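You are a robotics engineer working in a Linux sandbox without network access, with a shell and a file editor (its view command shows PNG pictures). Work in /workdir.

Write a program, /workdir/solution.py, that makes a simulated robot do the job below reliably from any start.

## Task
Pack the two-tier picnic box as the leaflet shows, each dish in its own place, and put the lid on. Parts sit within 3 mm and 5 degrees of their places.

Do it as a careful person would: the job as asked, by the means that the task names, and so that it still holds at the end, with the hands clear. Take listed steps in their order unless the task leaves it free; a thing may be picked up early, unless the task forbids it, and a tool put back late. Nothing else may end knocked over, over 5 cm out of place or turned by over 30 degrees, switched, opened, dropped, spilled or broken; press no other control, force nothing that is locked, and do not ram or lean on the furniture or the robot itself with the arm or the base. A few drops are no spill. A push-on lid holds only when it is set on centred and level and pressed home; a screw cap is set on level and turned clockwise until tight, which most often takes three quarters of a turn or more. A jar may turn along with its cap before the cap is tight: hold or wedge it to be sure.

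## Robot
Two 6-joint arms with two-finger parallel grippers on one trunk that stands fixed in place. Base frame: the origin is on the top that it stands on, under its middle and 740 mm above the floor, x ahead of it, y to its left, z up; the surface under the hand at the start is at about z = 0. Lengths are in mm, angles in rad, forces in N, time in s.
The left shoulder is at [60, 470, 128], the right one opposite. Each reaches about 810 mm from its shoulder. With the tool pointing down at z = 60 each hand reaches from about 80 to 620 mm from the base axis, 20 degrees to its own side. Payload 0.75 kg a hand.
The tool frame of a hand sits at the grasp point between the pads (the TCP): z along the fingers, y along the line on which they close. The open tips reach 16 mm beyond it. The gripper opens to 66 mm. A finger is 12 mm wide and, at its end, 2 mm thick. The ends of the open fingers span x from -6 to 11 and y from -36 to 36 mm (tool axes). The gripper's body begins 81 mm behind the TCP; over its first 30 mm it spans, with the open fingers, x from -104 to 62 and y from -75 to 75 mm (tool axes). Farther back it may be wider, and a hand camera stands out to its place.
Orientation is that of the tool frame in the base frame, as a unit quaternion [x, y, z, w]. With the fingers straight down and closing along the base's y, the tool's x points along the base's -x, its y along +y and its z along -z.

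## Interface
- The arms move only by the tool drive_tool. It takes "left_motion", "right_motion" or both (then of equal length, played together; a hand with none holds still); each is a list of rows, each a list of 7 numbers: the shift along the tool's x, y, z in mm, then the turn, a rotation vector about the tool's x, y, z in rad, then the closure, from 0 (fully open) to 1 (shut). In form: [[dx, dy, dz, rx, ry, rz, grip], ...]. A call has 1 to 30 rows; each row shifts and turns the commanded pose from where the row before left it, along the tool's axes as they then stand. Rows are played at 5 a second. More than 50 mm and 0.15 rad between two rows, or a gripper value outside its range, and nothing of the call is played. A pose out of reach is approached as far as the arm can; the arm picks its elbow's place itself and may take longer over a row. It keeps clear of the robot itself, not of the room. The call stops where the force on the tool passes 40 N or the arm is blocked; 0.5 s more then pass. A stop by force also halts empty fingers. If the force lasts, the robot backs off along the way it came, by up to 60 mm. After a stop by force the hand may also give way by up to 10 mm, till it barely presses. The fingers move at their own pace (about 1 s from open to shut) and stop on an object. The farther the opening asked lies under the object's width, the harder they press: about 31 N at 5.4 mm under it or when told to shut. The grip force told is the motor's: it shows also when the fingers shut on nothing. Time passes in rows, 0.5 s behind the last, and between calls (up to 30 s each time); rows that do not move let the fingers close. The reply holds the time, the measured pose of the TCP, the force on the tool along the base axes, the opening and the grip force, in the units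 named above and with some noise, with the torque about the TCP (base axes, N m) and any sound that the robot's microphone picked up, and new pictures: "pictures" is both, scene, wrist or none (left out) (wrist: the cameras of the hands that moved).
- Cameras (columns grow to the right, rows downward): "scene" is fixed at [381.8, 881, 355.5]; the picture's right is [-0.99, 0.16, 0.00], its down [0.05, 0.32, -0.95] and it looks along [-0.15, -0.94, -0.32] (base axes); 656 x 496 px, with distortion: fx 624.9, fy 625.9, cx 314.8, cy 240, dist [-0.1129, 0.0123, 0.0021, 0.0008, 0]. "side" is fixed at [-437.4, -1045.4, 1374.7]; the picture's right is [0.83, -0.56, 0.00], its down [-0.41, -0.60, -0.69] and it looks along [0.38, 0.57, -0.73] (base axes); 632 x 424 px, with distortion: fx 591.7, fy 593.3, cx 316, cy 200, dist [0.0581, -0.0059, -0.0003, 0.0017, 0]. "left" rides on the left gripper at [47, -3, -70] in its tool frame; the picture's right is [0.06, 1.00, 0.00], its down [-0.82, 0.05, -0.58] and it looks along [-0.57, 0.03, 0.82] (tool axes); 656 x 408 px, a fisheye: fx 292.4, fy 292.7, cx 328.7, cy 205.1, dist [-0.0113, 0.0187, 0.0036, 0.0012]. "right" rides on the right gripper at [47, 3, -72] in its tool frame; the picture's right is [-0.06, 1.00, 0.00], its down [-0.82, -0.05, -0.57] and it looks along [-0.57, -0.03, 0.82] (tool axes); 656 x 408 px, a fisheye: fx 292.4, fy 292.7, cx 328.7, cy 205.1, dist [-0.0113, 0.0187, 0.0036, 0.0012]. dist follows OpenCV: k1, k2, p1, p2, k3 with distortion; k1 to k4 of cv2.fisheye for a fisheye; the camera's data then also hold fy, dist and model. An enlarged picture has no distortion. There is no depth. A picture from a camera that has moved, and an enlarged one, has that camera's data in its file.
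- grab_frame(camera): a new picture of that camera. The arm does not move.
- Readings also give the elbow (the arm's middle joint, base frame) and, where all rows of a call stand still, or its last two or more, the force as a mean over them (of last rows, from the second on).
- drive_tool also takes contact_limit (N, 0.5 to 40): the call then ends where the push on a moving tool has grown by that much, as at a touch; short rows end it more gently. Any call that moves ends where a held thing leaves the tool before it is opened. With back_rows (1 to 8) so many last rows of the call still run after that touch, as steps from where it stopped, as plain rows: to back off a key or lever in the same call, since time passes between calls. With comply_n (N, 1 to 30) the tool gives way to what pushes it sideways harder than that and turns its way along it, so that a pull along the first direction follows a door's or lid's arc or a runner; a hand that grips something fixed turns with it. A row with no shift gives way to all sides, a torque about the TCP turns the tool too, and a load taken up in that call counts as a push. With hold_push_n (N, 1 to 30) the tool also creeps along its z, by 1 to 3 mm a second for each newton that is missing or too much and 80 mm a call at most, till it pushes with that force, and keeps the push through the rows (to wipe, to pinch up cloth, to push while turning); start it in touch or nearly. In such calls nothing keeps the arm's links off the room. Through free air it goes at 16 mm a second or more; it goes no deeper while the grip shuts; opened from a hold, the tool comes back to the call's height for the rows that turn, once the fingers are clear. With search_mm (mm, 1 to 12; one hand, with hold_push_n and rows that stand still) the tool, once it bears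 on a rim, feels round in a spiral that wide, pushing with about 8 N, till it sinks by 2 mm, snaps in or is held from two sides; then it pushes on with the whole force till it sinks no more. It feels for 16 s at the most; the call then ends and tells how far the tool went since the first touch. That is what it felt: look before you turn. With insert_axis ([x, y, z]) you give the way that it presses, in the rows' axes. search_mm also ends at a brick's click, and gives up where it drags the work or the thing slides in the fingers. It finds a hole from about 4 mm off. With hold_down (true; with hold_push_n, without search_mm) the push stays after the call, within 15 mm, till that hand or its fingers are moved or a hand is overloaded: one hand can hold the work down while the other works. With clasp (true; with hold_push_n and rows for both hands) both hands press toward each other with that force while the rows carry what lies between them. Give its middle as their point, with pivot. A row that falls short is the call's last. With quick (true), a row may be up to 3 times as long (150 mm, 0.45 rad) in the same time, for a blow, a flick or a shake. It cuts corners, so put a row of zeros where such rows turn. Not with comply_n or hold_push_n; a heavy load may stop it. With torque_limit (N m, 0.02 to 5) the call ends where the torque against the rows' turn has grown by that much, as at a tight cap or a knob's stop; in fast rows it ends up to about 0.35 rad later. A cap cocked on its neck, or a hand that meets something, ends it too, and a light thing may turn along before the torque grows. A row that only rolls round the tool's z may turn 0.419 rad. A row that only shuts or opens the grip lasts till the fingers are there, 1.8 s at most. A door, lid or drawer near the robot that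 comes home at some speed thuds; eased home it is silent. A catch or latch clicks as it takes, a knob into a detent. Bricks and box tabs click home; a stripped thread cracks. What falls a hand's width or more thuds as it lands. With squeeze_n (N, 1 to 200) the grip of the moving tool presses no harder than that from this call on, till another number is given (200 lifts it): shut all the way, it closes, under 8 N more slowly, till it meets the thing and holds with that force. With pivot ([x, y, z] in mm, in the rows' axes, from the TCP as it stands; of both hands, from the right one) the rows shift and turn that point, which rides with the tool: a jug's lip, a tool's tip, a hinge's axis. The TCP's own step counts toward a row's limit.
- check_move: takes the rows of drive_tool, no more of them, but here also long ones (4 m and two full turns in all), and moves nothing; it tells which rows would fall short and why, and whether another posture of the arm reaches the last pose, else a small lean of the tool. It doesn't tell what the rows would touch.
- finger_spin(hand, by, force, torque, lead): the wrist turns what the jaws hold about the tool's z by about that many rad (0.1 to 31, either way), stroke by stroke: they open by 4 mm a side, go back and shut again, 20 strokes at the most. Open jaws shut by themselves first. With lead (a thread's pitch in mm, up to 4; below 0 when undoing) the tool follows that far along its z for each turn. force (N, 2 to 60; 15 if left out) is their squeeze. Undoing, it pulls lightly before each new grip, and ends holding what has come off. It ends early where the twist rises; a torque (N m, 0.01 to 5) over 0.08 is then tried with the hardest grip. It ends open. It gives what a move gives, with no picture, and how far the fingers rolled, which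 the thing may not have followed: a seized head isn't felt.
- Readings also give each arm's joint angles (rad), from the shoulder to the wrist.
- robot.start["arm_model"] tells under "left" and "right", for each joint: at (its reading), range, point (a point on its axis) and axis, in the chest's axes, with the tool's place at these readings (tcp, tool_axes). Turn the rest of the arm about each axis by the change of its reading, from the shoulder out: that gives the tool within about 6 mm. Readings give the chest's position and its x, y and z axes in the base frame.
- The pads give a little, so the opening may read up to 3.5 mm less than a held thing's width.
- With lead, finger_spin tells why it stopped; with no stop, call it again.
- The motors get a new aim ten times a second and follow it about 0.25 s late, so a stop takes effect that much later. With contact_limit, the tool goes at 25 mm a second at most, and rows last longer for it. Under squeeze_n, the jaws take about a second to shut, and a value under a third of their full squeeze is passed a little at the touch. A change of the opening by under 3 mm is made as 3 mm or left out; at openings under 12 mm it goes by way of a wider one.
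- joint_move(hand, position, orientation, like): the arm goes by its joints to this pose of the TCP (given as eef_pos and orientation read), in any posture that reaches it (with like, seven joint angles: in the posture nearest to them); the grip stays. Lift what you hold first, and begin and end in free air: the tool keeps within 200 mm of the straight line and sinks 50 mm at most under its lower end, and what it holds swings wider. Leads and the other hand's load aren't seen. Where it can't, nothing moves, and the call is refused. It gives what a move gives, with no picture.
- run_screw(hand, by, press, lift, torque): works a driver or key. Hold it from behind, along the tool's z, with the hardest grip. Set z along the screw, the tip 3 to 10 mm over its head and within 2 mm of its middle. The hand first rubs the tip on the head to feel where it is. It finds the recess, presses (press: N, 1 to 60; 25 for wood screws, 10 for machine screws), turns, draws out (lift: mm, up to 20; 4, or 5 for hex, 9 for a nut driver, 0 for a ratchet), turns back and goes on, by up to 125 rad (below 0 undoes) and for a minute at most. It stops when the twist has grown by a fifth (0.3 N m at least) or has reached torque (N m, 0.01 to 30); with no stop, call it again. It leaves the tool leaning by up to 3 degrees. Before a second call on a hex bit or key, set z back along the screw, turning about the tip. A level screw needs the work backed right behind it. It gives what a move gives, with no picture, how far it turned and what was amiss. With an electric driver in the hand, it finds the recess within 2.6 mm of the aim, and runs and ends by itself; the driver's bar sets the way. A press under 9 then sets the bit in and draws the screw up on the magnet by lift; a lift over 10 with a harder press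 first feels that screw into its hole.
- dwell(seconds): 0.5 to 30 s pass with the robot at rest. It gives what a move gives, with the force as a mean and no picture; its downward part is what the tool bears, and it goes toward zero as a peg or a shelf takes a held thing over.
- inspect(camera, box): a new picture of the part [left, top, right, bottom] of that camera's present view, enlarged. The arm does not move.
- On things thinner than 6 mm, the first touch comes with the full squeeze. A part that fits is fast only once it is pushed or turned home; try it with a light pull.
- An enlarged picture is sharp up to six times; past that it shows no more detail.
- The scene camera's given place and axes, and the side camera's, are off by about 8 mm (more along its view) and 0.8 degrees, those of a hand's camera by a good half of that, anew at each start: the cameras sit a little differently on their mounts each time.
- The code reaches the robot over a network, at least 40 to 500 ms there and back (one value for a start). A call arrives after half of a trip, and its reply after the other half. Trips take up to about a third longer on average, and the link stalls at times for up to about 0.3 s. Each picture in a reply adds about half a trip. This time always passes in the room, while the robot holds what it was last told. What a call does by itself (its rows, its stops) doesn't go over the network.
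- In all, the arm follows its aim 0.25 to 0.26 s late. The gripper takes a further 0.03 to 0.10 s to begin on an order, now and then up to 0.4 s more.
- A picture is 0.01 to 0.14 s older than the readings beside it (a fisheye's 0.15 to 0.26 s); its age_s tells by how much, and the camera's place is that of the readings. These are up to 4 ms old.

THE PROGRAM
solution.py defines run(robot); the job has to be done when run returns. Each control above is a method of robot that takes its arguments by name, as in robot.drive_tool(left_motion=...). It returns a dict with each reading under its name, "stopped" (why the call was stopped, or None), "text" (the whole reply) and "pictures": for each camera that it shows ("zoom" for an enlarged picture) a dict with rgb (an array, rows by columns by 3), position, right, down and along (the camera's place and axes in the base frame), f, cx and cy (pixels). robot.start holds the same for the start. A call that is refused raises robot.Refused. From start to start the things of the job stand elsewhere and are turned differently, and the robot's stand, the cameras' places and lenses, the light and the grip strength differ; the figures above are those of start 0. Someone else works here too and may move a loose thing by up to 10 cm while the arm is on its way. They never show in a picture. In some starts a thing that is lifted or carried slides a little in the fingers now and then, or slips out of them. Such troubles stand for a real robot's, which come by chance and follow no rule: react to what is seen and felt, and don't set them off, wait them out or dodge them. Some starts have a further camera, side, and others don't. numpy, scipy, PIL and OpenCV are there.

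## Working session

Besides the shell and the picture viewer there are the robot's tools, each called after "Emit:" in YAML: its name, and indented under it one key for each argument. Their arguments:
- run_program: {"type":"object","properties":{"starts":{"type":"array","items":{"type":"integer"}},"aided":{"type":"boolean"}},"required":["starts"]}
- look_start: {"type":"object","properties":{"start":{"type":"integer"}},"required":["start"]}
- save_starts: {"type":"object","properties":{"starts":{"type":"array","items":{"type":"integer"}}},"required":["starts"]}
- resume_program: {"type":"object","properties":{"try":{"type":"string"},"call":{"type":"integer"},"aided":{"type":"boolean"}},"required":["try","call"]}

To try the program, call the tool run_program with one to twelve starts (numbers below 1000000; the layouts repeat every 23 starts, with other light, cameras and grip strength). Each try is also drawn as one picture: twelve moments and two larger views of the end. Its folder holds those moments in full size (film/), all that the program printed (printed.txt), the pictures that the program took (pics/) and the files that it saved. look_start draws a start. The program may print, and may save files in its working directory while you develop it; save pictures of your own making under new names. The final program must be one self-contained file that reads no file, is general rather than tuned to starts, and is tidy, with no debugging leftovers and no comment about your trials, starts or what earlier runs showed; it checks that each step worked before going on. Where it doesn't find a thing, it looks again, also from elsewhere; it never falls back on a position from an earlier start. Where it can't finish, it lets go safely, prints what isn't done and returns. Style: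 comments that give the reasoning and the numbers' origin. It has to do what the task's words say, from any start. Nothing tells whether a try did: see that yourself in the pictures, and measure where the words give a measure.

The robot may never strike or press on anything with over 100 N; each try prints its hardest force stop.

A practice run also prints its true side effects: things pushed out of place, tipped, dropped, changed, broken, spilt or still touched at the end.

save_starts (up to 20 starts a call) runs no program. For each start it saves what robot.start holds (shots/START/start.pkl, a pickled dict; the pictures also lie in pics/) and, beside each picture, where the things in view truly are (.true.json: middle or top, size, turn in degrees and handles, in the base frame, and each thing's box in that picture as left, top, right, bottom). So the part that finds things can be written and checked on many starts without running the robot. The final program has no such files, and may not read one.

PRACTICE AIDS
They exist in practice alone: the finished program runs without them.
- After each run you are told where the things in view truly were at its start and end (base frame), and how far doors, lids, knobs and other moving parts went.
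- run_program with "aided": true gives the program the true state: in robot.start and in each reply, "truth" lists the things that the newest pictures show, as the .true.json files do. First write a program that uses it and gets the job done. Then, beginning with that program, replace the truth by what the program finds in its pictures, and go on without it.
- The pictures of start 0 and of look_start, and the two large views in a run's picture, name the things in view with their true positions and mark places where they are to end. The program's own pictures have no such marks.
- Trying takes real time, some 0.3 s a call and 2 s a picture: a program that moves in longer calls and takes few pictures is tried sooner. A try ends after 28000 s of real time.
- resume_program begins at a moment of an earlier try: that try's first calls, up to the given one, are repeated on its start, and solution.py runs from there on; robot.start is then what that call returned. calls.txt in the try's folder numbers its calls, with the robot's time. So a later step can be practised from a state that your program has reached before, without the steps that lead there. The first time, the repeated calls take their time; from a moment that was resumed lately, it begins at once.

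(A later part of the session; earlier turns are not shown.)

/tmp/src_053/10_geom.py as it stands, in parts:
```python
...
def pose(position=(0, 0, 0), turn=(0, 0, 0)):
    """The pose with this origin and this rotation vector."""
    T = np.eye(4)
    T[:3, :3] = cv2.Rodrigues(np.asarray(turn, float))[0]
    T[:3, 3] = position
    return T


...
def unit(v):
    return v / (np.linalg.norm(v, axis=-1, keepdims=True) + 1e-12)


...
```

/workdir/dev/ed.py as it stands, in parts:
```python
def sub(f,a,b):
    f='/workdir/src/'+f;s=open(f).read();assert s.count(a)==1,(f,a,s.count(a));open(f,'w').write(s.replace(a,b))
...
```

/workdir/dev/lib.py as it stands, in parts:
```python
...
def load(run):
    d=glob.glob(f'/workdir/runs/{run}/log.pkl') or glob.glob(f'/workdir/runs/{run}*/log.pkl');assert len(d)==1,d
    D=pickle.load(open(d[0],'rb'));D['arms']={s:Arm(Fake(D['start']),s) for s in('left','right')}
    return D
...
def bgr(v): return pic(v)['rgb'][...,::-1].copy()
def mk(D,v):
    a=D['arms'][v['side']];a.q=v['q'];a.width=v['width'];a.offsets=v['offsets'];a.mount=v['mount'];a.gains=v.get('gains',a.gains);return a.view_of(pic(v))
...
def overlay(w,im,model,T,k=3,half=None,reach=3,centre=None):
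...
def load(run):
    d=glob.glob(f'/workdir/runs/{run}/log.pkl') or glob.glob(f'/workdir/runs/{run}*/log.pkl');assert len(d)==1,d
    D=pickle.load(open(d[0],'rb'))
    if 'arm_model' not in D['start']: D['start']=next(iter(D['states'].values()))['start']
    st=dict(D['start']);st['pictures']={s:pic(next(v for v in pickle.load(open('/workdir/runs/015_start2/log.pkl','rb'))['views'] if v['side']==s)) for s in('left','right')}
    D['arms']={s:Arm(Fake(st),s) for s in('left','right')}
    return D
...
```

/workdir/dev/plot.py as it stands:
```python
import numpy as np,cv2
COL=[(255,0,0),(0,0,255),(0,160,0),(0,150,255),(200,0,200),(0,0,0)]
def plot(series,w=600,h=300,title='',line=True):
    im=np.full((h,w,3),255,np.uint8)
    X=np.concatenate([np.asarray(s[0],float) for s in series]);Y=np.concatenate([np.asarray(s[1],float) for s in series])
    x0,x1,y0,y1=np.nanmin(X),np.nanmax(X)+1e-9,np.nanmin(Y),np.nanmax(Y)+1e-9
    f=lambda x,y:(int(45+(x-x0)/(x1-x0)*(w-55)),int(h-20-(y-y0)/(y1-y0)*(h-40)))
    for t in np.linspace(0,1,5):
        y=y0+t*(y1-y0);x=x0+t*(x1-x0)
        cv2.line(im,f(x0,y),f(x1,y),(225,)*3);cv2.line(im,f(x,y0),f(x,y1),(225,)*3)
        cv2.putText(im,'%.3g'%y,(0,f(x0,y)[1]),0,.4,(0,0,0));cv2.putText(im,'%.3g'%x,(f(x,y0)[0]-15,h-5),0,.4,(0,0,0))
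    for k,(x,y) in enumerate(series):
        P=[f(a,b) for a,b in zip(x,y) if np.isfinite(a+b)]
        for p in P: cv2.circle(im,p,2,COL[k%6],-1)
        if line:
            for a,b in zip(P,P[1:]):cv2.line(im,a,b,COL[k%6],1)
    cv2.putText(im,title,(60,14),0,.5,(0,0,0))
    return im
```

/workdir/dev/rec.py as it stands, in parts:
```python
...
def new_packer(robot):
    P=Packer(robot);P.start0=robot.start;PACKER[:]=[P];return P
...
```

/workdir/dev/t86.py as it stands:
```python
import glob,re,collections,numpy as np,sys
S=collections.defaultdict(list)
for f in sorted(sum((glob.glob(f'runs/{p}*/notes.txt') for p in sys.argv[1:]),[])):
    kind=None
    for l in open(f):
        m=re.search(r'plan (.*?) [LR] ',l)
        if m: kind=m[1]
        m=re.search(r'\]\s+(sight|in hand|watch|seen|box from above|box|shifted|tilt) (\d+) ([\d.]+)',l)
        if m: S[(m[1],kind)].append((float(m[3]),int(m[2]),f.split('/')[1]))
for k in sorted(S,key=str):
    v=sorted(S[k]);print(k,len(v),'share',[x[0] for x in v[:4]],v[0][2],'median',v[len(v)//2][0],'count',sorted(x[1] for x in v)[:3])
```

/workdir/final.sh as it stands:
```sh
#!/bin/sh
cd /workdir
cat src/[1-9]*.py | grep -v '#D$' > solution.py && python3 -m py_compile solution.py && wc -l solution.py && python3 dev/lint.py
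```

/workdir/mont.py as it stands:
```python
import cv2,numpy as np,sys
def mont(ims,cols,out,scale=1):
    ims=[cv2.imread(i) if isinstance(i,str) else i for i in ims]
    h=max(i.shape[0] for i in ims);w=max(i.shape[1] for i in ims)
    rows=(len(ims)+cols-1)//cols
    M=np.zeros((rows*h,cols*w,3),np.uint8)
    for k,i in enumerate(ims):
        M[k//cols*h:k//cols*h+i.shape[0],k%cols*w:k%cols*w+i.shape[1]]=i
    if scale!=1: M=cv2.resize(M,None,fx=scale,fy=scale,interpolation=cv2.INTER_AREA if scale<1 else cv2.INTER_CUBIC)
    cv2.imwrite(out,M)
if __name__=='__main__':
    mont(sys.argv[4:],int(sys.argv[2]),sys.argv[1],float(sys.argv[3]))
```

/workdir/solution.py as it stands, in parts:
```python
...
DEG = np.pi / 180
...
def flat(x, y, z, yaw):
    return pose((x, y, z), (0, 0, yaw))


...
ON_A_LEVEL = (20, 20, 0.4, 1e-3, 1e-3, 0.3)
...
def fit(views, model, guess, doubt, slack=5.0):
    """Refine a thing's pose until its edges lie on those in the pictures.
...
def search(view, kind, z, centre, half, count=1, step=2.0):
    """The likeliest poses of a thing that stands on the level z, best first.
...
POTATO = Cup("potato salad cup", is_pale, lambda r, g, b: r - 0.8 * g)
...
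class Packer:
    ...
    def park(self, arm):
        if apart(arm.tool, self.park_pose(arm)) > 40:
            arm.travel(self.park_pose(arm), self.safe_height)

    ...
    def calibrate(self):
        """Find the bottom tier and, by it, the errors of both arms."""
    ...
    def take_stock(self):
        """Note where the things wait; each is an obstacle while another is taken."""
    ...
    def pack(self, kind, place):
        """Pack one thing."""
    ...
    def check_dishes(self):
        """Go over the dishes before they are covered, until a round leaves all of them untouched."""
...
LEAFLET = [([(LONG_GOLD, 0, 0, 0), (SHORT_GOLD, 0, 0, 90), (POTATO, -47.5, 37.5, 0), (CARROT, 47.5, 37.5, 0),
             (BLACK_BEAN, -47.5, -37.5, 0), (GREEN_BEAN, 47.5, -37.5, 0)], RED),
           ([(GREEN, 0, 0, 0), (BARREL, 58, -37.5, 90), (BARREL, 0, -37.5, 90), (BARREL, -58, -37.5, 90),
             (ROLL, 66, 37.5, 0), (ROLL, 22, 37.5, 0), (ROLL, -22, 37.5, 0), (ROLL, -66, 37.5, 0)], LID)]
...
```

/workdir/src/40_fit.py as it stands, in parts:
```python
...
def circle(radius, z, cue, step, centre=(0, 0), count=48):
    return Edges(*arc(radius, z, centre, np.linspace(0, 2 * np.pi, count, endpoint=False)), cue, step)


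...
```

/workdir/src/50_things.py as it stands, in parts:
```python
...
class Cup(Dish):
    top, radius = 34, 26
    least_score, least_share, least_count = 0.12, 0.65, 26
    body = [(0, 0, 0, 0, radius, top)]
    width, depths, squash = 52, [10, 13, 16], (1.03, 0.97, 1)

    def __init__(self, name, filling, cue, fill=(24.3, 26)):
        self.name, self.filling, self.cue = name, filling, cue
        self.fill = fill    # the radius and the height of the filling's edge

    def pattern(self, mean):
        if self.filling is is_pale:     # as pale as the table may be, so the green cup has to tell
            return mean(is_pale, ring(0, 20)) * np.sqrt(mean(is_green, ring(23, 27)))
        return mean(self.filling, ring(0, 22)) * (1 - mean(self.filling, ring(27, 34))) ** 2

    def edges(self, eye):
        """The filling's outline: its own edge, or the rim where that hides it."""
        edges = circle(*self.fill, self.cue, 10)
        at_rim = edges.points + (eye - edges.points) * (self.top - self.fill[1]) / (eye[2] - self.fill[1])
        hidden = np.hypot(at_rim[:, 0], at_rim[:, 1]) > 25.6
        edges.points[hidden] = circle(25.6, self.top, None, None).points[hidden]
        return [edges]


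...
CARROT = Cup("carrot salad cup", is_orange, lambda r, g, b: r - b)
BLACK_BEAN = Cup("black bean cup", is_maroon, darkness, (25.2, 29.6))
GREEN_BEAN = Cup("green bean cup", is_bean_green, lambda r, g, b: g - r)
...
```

Emit:
run_program:
  starts: [115,116,121,123]
  aided: true

```text
start 115: the program ran to its end; ended at 1187 s after 694 calls; force stops 0; side effects: none; picture: runs/054_start115/film.png
truly, at the start (base frame, mm): red tier middle [366.0, -277.0, 29.0], turned -76.0 degrees; black lid middle [63.0, 236.0, 21.0], turned -79.0 degrees; long gold divider middle [145.0, -9.0, 25.0], turned -109.0 degrees; short gold divider middle [183.0, -22.0, 25.0], turned -109.0 degrees; green divider middle [107.0, 3.0, 25.0], turned -109.0 degrees; black bean cup middle [200.0, -158.0, 17.0], turned 83.0 degrees; green bean cup middle [166.0, -318.0, 17.0], turned 89.0 degrees; potato salad cup middle [132.0, -237.0, 17.0], turned 77.0 degrees; carrot salad cup middle [220.0, -440.0, 17.0], turned 90.0 degrees; rice barrel middle [317.0, 223.0, 19.0], turned -90.0 degrees; rice barrel middle [321.0, 298.0, 19.0], turned -97.0 degrees; rice barrel middle [326.0, 372.0, 19.0], turned -92.0 degrees; sushi roll middle [394.0, 197.0, 18.0], turned 86.0 degrees; sushi roll middle [398.0, 261.0, 18.0], turned 156.0 degrees; sushi roll middle [402.0, 325.0, 18.0], turned -134.0 degrees; sushi roll middle [406.0, 389.0, 18.0], turned -64.0 degrees
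truly, at the end (base frame, mm): red tier middle [340.0, 0.0, 75.0], turned -90.0 degrees; black lid middle [340.0, -1.0, 119.0], turned -90.0 degrees; long gold divider middle [340.0, 0.0, 24.0], turned -90.0 degrees; short gold divider middle [340.0, 1.0, 24.0], turned 180.0 degrees; green divider middle [340.0, 0.0, 76.0], turned -90.0 degrees; black bean cup middle [303.0, 48.0, 22.0], turned 19.0 degrees; green bean cup middle [302.0, -46.0, 22.0], turned 63.0 degrees; potato salad cup middle [379.0, 48.0, 22.0], turned 22.0 degrees; carrot salad cup middle [377.0, -47.0, 22.0], turned 83.0 degrees; rice barrel middle [302.0, -58.0, 72.0], turned -90.0 degrees; rice barrel middle [303.0, 0.0, 72.0], turned -90.0 degrees; rice barrel middle [303.0, 58.0, 72.0], turned -90.0 degrees; sushi roll middle [378.0, -65.0, 71.0], turned -148.0 degrees; sushi roll middle [379.0, -21.0, 71.0], turned 162.0 degrees; sushi roll middle [377.0, 23.0, 71.0], turned -173.0 degrees; sushi roll middle [378.0, 65.0, 71.0], turned -138.0 degrees
green bean cup: the right arm was stopped: stopped in row 7 (right hand): the held thing left the tool; the commanded pose is now the measured one
rice barrel: it is not where it was
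rice barrel: the right arm was stopped: stopped in row 9 (right hand): the held thing left the tool; the commanded pose is now the measured one
The box is packed and its lid is on.

start 116: the program ran to its end; ended at 1327 s after 620 calls; force stops 0; side effects: none; picture: runs/054_start116/film.png
truly, at the start (base frame, mm): red tier middle [371.0, -274.0, 29.0], turned -79.0 degrees; black lid middle [67.0, 245.0, 21.0], turned -91.0 degrees; long gold divider middle [162.0, 37.0, 25.0], turned -77.0 degrees; short gold divider middle [201.0, 46.0, 25.0], turned -77.0 degrees; green divider middle [123.0, 28.0, 25.0], turned -77.0 degrees; black bean cup middle [206.0, -164.0, 17.0], turned 85.0 degrees; green bean cup middle [125.0, -272.0, 17.0], turned 71.0 degrees; potato salad cup middle [93.0, -124.0, 17.0], turned 115.0 degrees; carrot salad cup middle [210.0, -316.0, 17.0], turned 114.0 degrees; rice barrel middle [300.0, 196.0, 19.0], turned -94.0 degrees; rice barrel middle [311.0, 270.0, 19.0], turned -101.0 degrees; rice barrel middle [322.0, 344.0, 19.0], turned -96.0 degrees; sushi roll middle [376.0, 164.0, 18.0], turned 82.0 degrees; sushi roll middle [385.0, 227.0, 18.0], turned 152.0 degrees; sushi roll middle [394.0, 291.0, 18.0], turned -138.0 degrees; sushi roll middle [403.0, 354.0, 18.0], turned -68.0 degrees
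truly, at the end (base frame, mm): red tier middle [339.0, 1.0, 75.0], turned -90.0 degrees; black lid middle [340.0, 1.0, 119.0], turned -90.0 degrees; long gold divider middle [340.0, 0.0, 24.0], turned -90.0 degrees; short gold divider middle [340.0, 1.0, 24.0], turned 180.0 degrees; green divider middle [340.0, 1.0, 76.0], turned -90.0 degrees; black bean cup middle [304.0, 48.0, 22.0], turned 45.0 degrees; green bean cup middle [303.0, -47.0, 22.0], turned 25.0 degrees; potato salad cup middle [379.0, 48.0, 22.0], turned 55.0 degrees; carrot salad cup middle [377.0, -47.0, 22.0], turned 69.0 degrees; rice barrel middle [302.0, -57.0, 72.0], turned -90.0 degrees; rice barrel middle [301.0, 1.0, 72.0], turned -90.0 degrees; rice barrel middle [302.0, 59.0, 72.0], turned -90.0 degrees; sushi roll middle [377.0, -64.0, 71.0], turned -152.0 degrees; sushi roll middle [377.0, -20.0, 71.0], turned 174.0 degrees; sushi roll middle [377.0, 23.0, 71.0], turned -168.0 degrees; sushi roll middle [377.0, 68.0, 71.0], turned -144.0 degrees
black bean cup: it is not where it was
The box is packed and its lid is on.

start 121: the program ran to its end; ended at 1400 s after 711 calls; force stops 0; side effects: none; picture: runs/054_start121/film.png
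truly, at the start (base frame, mm): red tier middle [388.0, -226.0, 29.0], turned -95.0 degrees; black lid middle [107.0, 244.0, 21.0], turned -61.0 degrees; long gold divider middle [157.0, -25.0, 25.0], turned -108.0 degrees; short gold divider middle [195.0, -37.0, 25.0], turned -108.0 degrees; green divider middle [119.0, -12.0, 25.0], turned -108.0 degrees; black bean cup middle [186.0, -164.0, 17.0], turned 72.0 degrees; green bean cup middle [91.0, -211.0, 17.0], turned 78.0 degrees; potato salad cup middle [216.0, -294.0, 17.0], turned 83.0 degrees; carrot salad cup middle [95.0, -328.0, 17.0], turned 87.0 degrees; rice barrel middle [329.0, 201.0, 19.0], turned -76.0 degrees; rice barrel middle [316.0, 275.0, 19.0], turned -83.0 degrees; rice barrel middle [303.0, 349.0, 19.0], turned -78.0 degrees; sushi roll middle [410.0, 195.0, 18.0], turned 100.0 degrees; sushi roll middle [399.0, 258.0, 18.0], turned 170.0 degrees; sushi roll middle [388.0, 321.0, 18.0], turned -120.0 degrees; sushi roll middle [377.0, 384.0, 18.0], turned -50.0 degrees
truly, at the end (base frame, mm): red tier middle [341.0, 1.0, 75.0], turned -90.0 degrees; black lid middle [342.0, 1.0, 120.0], turned -90.0 degrees; long gold divider middle [341.0, 1.0, 24.0], turned -90.0 degrees; short gold divider middle [341.0, 1.0, 24.0], turned 180.0 degrees; green divider middle [341.0, 1.0, 76.0], turned -90.0 degrees; black bean cup middle [305.0, 49.0, 22.0], turned 11.0 degrees; green bean cup middle [303.0, -46.0, 22.0], turned 24.0 degrees; potato salad cup middle [379.0, 48.0, 22.0], turned 60.0 degrees; carrot salad cup middle [379.0, -46.0, 22.0], turned 19.0 degrees; rice barrel middle [303.0, -56.0, 72.0], turned -90.0 degrees; rice barrel middle [303.0, 1.0, 72.0], turned -90.0 degrees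; rice barrel middle [304.0, 59.0, 72.0], turned -90.0 degrees; sushi roll middle [378.0, -65.0, 71.0], turned -164.0 degrees; sushi roll middle [378.0, -21.0, 71.0], turned 176.0 degrees; sushi roll middle [379.0, 22.0, 71.0], turned -128.0 degrees; sushi roll middle [379.0, 66.0, 71.0], turned -126.0 degrees
red tier: the right arm was stopped: stopped in row 6 (right hand): the held thing left the tool; the commanded pose is now the measured one
The box is packed and its lid is on.

start 123: the program ran to its end; ended at 1139 s after 677 calls; force stops 0; side effects: none; picture: runs/054_start123/film.png
truly, at the start (base frame, mm): red tier middle [366.0, -271.0, 29.0], turned -92.0 degrees; black lid middle [78.0, 223.0, 21.0], turned -86.0 degrees; long gold divider middle [181.0, -17.0, 25.0], turned -91.0 degrees; short gold divider middle [221.0, -18.0, 25.0], turned -91.0 degrees; green divider middle [141.0, -17.0, 25.0], turned -91.0 degrees; black bean cup middle [175.0, -159.0, 17.0], turned 85.0 degrees; green bean cup middle [168.0, -315.0, 17.0], turned 98.0 degrees; potato salad cup middle [215.0, -232.0, 17.0], turned 83.0 degrees; carrot salad cup middle [224.0, -434.0, 17.0], turned 117.0 degrees; rice barrel middle [306.0, 180.0, 19.0], turned -86.0 degrees; rice barrel middle [306.0, 255.0, 19.0], turned -93.0 degrees; rice barrel middle [306.0, 330.0, 19.0], turned -88.0 degrees; sushi roll middle [386.0, 159.0, 18.0], turned 90.0 degrees; sushi roll middle [385.0, 223.0, 18.0], turned 160.0 degrees; sushi roll middle [385.0, 287.0, 18.0], turned -130.0 degrees; sushi roll middle [385.0, 351.0, 18.0], turned -60.0 degrees
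truly, at the end (base frame, mm): red tier middle [339.0, 1.0, 75.0], turned -90.0 degrees; black lid middle [339.0, 1.0, 120.0], turned -90.0 degrees; long gold divider middle [339.0, 0.0, 24.0], turned -90.0 degrees; short gold divider middle [339.0, 0.0, 24.0], turned 180.0 degrees; green divider middle [339.0, 1.0, 76.0], turned -90.0 degrees; black bean cup middle [302.0, 47.0, 22.0], turned 18.0 degrees; green bean cup middle [302.0, -47.0, 22.0], turned 77.0 degrees; potato salad cup middle [376.0, 48.0, 22.0], turned 53.0 degrees; carrot salad cup middle [376.0, -47.0, 22.0], turned 110.0 degrees; rice barrel middle [302.0, -56.0, 72.0], turned -89.0 degrees; rice barrel middle [301.0, 0.0, 72.0], turned -90.0 degrees; rice barrel middle [302.0, 59.0, 72.0], turned -90.0 degrees; sushi roll middle [376.0, -65.0, 71.0], turned -142.0 degrees; sushi roll middle [378.0, -21.0, 71.0], turned 173.0 degrees; sushi roll middle [376.0, 23.0, 71.0], turned -130.0 degrees; sushi roll middle [377.0, 67.0, 71.0], turned -128.0 degrees
The box is packed and its lid is on.
```

```bash
cd /workdir && grep -H -A1 'SECOND LOOK\|TROUBLE' runs/054*/notes.txt | cut -c1-190; python3 dev/t86.py 054 | grep "sight\|seen"; ./final.sh; grep -c '#D' solution.py; awk 'length>120' solution.py | wc -l; cp solution.py /tmp/solution_055.py; rm -rf /tmp/src_055; cp -r src /tmp/src_055; diff /tmp/solution_053.py solution.py; md5sum solution.py
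```

```text
runs/054_start115/notes.txt:[216,v59]   TROUBLE the right arm was stopped: stopped in row 7 (right hand): the held thing left the tool; the commanded pose is now the measured one
runs/054_start115/notes.txt-[222,v60]     box from above 133 1.0 [ 0.3  0.4 -0.  -0.1 -0.1 -0.1]
--
runs/054_start115/notes.txt:[346,v85] SECOND LOOK FAILED rice barrel
runs/054_start115/notes.txt:[346,v85]   TROUBLE it is not where it was
runs/054_start115/notes.txt-[348,v86]     box from above 254 0.99 [-0.  -0.4  0.6 -0.3 -0.5 -0. ]
--
runs/054_start115/notes.txt:[393,v94]   TROUBLE the right arm was stopped: stopped in row 9 (right hand): the held thing left the tool; the commanded pose is now the measured one
runs/054_start115/notes.txt-[399,v95]     box from above 265 0.99 [ 0.2  0.1  0.3  0.2 -0.2 -0.1]
--
runs/054_start116/notes.txt:[164,v43] SECOND LOOK FAILED black bean cup
runs/054_start116/notes.txt:[164,v43]   TROUBLE it is not where it was
runs/054_start116/notes.txt-[166,v44]     box from above 126 1.0 [ 0.3  0.2 -0.1 -0.1  0.1 -0. ]
--
runs/054_start121/notes.txt:[286,v64]   TROUBLE the right arm was stopped: stopped in row 6 (right hand): the held thing left the tool; the commanded pose is now the measured one
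runs/054_start121/notes.txt-[292,v65]     box from above 123 0.99 [ 0.   0.1 -0.1 -0.  -0.1 -0.1]
('seen', 'green divider') 4 share [1.0, 1.0, 1.0, 1.0] 054_start121 median 1.0 count [153, 153, 154]
('seen', 'lid') 4 share [0.98, 0.98, 1.0, 1.0] 054_start121 median 1.0 count [286, 291, 292]
('seen', 'long gold divider') 4 share [0.97, 0.98, 0.98, 0.99] 054_start123 median 0.98 count [151, 151, 152]
('seen', 'red tier') 4 share [0.92, 0.96, 0.99, 1.0] 054_start116 median 0.99 count [320, 344, 350]
('seen', 'short gold divider') 4 share [0.99, 0.99, 1.0, 1.0] 054_start116 median 1.0 count [114, 122, 123]
('sight', 'black bean cup') 12 share [0.94, 0.98, 0.98, 0.98] 054_start115 median 1.0 count [45, 47, 47]
('sight', 'carrot salad cup') 12 share [0.79, 0.96, 1.0, 1.0] 054_start115 median 1.0 count [38, 46, 48]
('sight', 'green bean cup') 15 share [0.96, 0.96, 0.96, 0.98] 054_start115 median 1.0 count [46, 46, 46]
('sight', 'green divider') 4 share [1.0, 1.0, 1.0, 1.0] 054_start115 median 1.0 count [92, 92, 92]
('sight', 'lid') 4 share [1.0, 1.0, 1.0, 1.0] 054_start121 median 1.0 count [189, 192, 192]
('sight', 'long gold divider') 4 share [0.99, 0.99, 0.99, 0.99] 054_start116 median 0.99 count [91, 91, 134]
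('sight', 'potato salad cup') 15 share [0.67, 0.69, 0.71, 0.75] 054_start115 median 0.79 count [32, 33, 34]
('sight', 'red tier') 5 share [0.89, 0.91, 0.98, 0.99] 054_start116 median 0.98 count [177, 186, 195]
('sight', 'rice barrel') 58 share [0.77, 0.77, 0.77, 0.77] 054_start115 median 0.86 count [42, 43, 43]
('sight', 'short gold divider') 4 share [0.93, 1.0, 1.0, 1.0] 054_start121 median 1.0 count [67, 72, 116]
('sight', 'sushi roll') 64 share [0.9, 0.92, 0.93, 0.94] 054_start116 median 1.0 count [40, 43, 44]
2028 solution.py
used once: []
attrs never read: set()
0
0
732a733,736
> def lightness(r, g, b):
>     return g
> 
> 
1007,1008c1011,1012
<     def top_edges(self, eye):
<         return [line((1 - self.radius, y, self.top), (self.radius - 1, y, self.top), (0, -y, 0), self.cue, 8, 4)
---
>     def top_edges(self, eye, cue=None):
>         return [line((1 - self.radius, y, self.top), (self.radius - 1, y, self.top), (0, -y, 0), cue or self.cue, 8, 4)
1010a1015,1018
>     def seated_edges(self, eye):
>         # In the box its foot is lost in shadow, and glare may bleach its top. That is still lighter than lacquer.
>         return self.top_edges(eye, lightness)
> 
1090c1098
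<             edges += [Edges(*np.concatenate(petals, 1), yellowness, 15),
---
>             edges += [Edges(*np.concatenate(petals, 1), brightness, 15),
1432,1433c1440,1441
<     def sight(self, arm, kind, guess):
<         """The pose of a thing that should be below the open hand, at about the guess."""
---
>     def glance(self, arm, kind, guess):
>         """The fit of a thing at about the guess in a new picture of this hand, or None."""
1438c1446,1450
<         found = kind.locate(view, guess)
---
>         return kind.locate(view, guess)
> 
>     def sight(self, arm, kind, guess):
>         """The pose of a thing that should be below the open hand, at about the guess."""
>         found = self.glance(arm, kind, guess)
1440c1452,1458
<             raise Trouble("it is not where it was")
---
>             # Glare may hide it. Seen from a step up and back, that falls elsewhere.
>             here, above = arm.tool, arm.within_reach(shift(z=40) @ arm.tool)
>             arm.move(above, arm.within_reach(above @ shift(x=30)), rest=2)
>             found = self.glance(arm, kind, guess)
>             if found is None:
>                 raise Trouble("it is not where it was")
>             arm.move(above, here)
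1893c1911
<         views, doubt = [self.close_view(self.other(arm))], kind.play
---
>         views, model, doubt = [self.close_view(self.other(arm))], kind.edges, kind.play
1900,1902c1918,1923
<             guess, doubt = self.box @ place, (0.05, 3, 4, 0.02, 0.04, 0.02)
<         found = fit(views, kind.edges, guess, doubt)
<         if found.count < 30 or found.share < 0.4:
---
>             for view in views:
>                 self.tier.hide_in(view, self.box)
>             model, guess, doubt = kind.seated_edges, self.box @ place, (0.05, 3, 4, 0.002, 0.04, 0.02)
>         found = fit(views, model, guess, doubt)
>         # Seen from above, a divider that stands far too high still matches; that is up to 0.7 of the points.
>         if found.count < 30 or found.share < 0.8:
f50f4a2da87a72edcb1886a091d47262  solution.py
```

```bash
cd /workdir && md5sum solution.py && cat > dev/t91.py <<'E'
from lib import *
import re,sys
for run,i,name in(('054_start115',85,'rice barrel'),('054_start116',43,'black bean cup')):
    D=load(run);first=[v for v in D['views'] if any(t['name']==name for t in v['truth'] or [])][0]
    print(run,[t['centre'] for t in first['truth'] if t['name']==name],'->',[t['centre'] for v in D['views'][i:i+6] for t in v['truth'] if t['name']==name][:3])
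ims=[];R=[]
for run in sorted(glob.glob('runs/05[014]_start*')):
    if '110' in run: continue
    D=load(run[5:]);kind=None
    for l in open(run+'/notes.txt'):
        m=re.search(r'plan (.*?) [LR] ',l)
        if m: kind=m[1]
        m=re.match(r'\[\d+,v(\d+)\]\s+sight (\d+) ([\d.]+)',l)
        if m and kind=='potato salad cup':
            v=D['views'][int(m[1])];t=[t for t in v['truth'] if t['name']==kind]
            if not t: continue
            t=t[0];w=mk(D,v);T=flat(*t['centre'][:2],t['centre'][2]-17,0);f=fit([w],POTATO.edges,T,ON_A_LEVEL)
            R.append((f.share,run[5:],overlay(w,bgr(v),POTATO.edges,f.pose,3,half=85)))
R.sort(key=lambda r:r[0]);print([(round(float(r[0]),2),r[1]) for r in R[:10]])
mont([r[2] for r in R[:6]],3,'v/a.png')
E
python3 dev/t91.py
```

```text
f50f4a2da87a72edcb1886a091d47262  solution.py
054_start115 [[317.0, 223.0, 19.0], [321.0, 298.0, 19.0], [326.0, 372.0, 19.0]] -> [[334.0, 186.0, 19.0], [321.0, 298.0, 19.0], [326.0, 372.0, 19.0]]
054_start116 [[206.0, -164.0, 17.0]] -> [[209.0, -97.0, 17.0], [209.0, -97.0, 17.0], [209.0, -97.0, 17.0]]
[(0.67, '054_start115'), (0.69, '054_start115'), (0.69, '054_start115'), (0.71, '050_start89'), (0.73, '050_start89'), (0.73, '051_start102'), (0.73, '051_start107'), (0.73, '054_start123'), (0.75, '050_start89'), (0.75, '050_start90')]
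```

View /workdir/v/a.png

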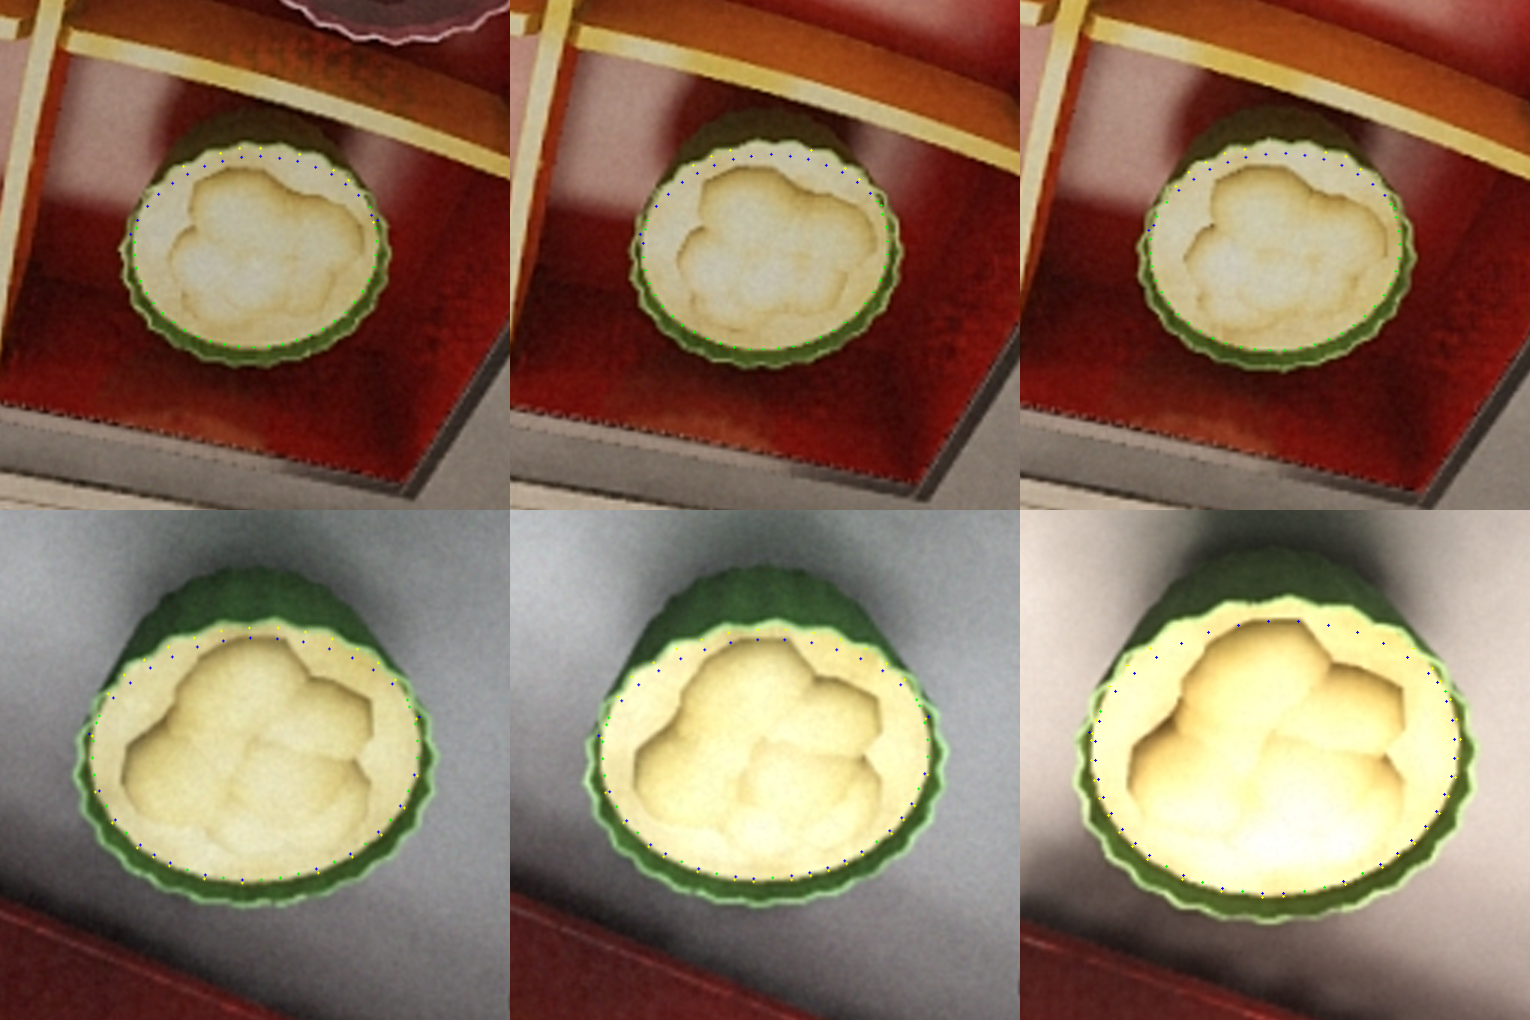

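```bash
cd /workdir && cat > dev/t92.py <<'E'
from lib import *
import re,sys,collections
K={k.name:k for k in(POTATO,CARROT,BLACK_BEAN,GREEN_BEAN)}
def model(k,rim,fill):
    def m(eye):
        e=circle(*fill,k.cue,10)
        at=e.points+(eye-e.points)*(k.top-fill[1])/(eye[2]-fill[1]);h=np.hypot(at[:,0],at[:,1])>rim
        e.points[h]=circle(rim,k.top,None,None).points[h];return [e]
    return m
S=collections.defaultdict(list)
for run in sorted(glob.glob('runs/05[014]_start*')):
    if '110' in run: continue
    D=load(run[5:]);kind=None
    for l in open(run+'/notes.txt'):
        m=re.search(r'plan (.*?) [LR] ',l)
        if m: kind=m[1]
        m=re.match(r'\[\d+,v(\d+)\]\s+sight (\d+) ([\d.]+) err\[(.*?)\]',l)
        if m and kind in K:
            k=K[kind];v=D['views'][int(m[1])];t=[t for t in v['truth'] if t['name']==kind]
            if not t: continue
            t=t[0];w=mk(D,v);T=flat(*t['centre'][:2],t['centre'][2]-17,0);e0=np.array(m[4].split(),float)[:2]
            f0=fit([w],k.edges,T,ON_A_LEVEL);head=unit((T[:3,3]-w.pose[:3,3])[:2])
            for rim in(25.6,26.2,26.8,27.4):
                for dr in(0,.3):
                    f=fit([w],model(k,rim,(k.fill[0]+dr,k.fill[1])),f0.pose,ON_A_LEVEL);e=e0+(f.pose-f0.pose)[:2,3]
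                    S[kind,rim,dr].append((f.share,e@head,e@head[::-1]*1 if 0 else e[1]*head[0]-e[0]*head[1]))
for k in S:
    A=np.array(S[k]);print(k,len(A),'share min %.2f med %.2f'%(A[:,0].min(),np.median(A[:,0])),'along %.2f+-%.2f'%(np.median(A[:,1]),A[:,1].std()),'across %.2f+-%.2f'%(np.median(A[:,2]),A[:,2].std()))
E
python3 dev/t92.py
```

```text
('potato salad cup', 25.6, 0) 99 share min 0.67 med 0.88 along -0.46+-0.78 across 0.55+-0.93
('potato salad cup', 25.6, 0.3) 99 share min 0.65 med 0.83 along -0.47+-0.82 across 0.54+-0.94
('potato salad cup', 26.2, 0) 99 share min 0.69 med 0.96 along -0.29+-0.78 across 0.56+-0.94
('potato salad cup', 26.2, 0.3) 99 share min 0.69 med 0.96 along -0.26+-0.81 across 0.54+-0.94
('potato salad cup', 26.8, 0) 99 share min 0.77 med 1.00 along -0.15+-0.77 across 0.56+-0.94
('potato salad cup', 26.8, 0.3) 99 share min 0.79 med 1.00 along 0.00+-0.79 across 0.55+-0.94
('potato salad cup', 27.4, 0) 99 share min 0.79 med 1.00 along -0.06+-0.77 across 0.57+-0.94
('potato salad cup', 27.4, 0.3) 99 share min 0.75 med 1.00 along 0.13+-0.78 across 0.56+-0.94
('carrot salad cup', 25.6, 0) 94 share min 0.12 med 1.00 along -0.36+-1.26 across -0.01+-1.00
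('carrot salad cup', 25.6, 0.3) 94 share min 0.12 med 1.00 along -0.33+-1.27 across -0.01+-1.01
('carrot salad cup', 26.2, 0) 94 share min 0.12 med 1.00 along -0.36+-1.26 across -0.01+-1.01
('carrot salad cup', 26.2, 0.3) 94 share min 0.12 med 1.00 along -0.28+-1.26 across -0.01+-0.93
('carrot salad cup', 26.8, 0) 94 share min 0.12 med 1.00 along -0.36+-1.26 across -0.01+-1.01
('carrot salad cup', 26.8, 0.3) 94 share min 0.12 med 1.00 along -0.28+-1.26 across -0.01+-0.93
('carrot salad cup', 27.4, 0) 94 share min 0.12 med 1.00 along -0.36+-1.26 across -0.01+-1.01
('carrot salad cup', 27.4, 0.3) 94 share min 0.12 med 1.00 along -0.28+-1.26 across -0.01+-0.93
('black bean cup', 25.6, 0) 103 share min 0.21 med 0.96 along -0.37+-1.35 across 0.15+-0.73
('black bean cup', 25.6, 0.3) 103 share min 0.21 med 0.94 along -0.42+-1.36 across 0.18+-0.74
('black bean cup', 26.2, 0) 103 share min 0.21 med 1.00 along -0.09+-1.35 across 0.16+-0.74
('black bean cup', 26.2, 0.3) 103 share min 0.21 med 0.98 along -0.05+-1.55 across 0.15+-0.79
('black bean cup', 26.8, 0) 103 share min 0.21 med 1.00 along -0.01+-1.34 across 0.16+-0.74
('black bean cup', 26.8, 0.3) 103 share min 0.23 med 1.00 along 0.12+-1.55 across 0.16+-0.76
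('black bean cup', 27.4, 0) 103 share min 0.21 med 1.00 along 0.02+-1.34 across 0.16+-0.74
('black bean cup', 27.4, 0.3) 103 share min 0.23 med 1.00 along 0.14+-1.55 across 0.16+-0.76
('green bean cup', 25.6, 0) 93 share min 0.21 med 1.00 along -0.10+-0.67 across 0.19+-0.80
('green bean cup', 25.6, 0.3) 93 share min 0.21 med 1.00 along -0.08+-0.68 across 0.18+-0.80
('green bean cup', 26.2, 0) 93 share min 0.21 med 1.00 along -0.10+-0.66 across 0.19+-0.80
('green bean cup', 26.2, 0.3) 93 share min 0.21 med 1.00 along -0.03+-0.67 across 0.19+-0.80
('green bean cup', 26.8, 0) 93 share min 0.21 med 1.00 along -0.10+-0.66 across 0.19+-0.80
('green bean cup', 26.8, 0.3) 93 share min 0.21 med 1.00 along -0.03+-0.67 across 0.19+-0.80
('green bean cup', 27.4, 0) 93 share min 0.21 med 1.00 along -0.10+-0.66 across 0.19+-0.80
('green bean cup', 27.4, 0.3) 93 share min 0.21 med 1.00 along -0.03+-0.67 across 0.19+-0.80
```

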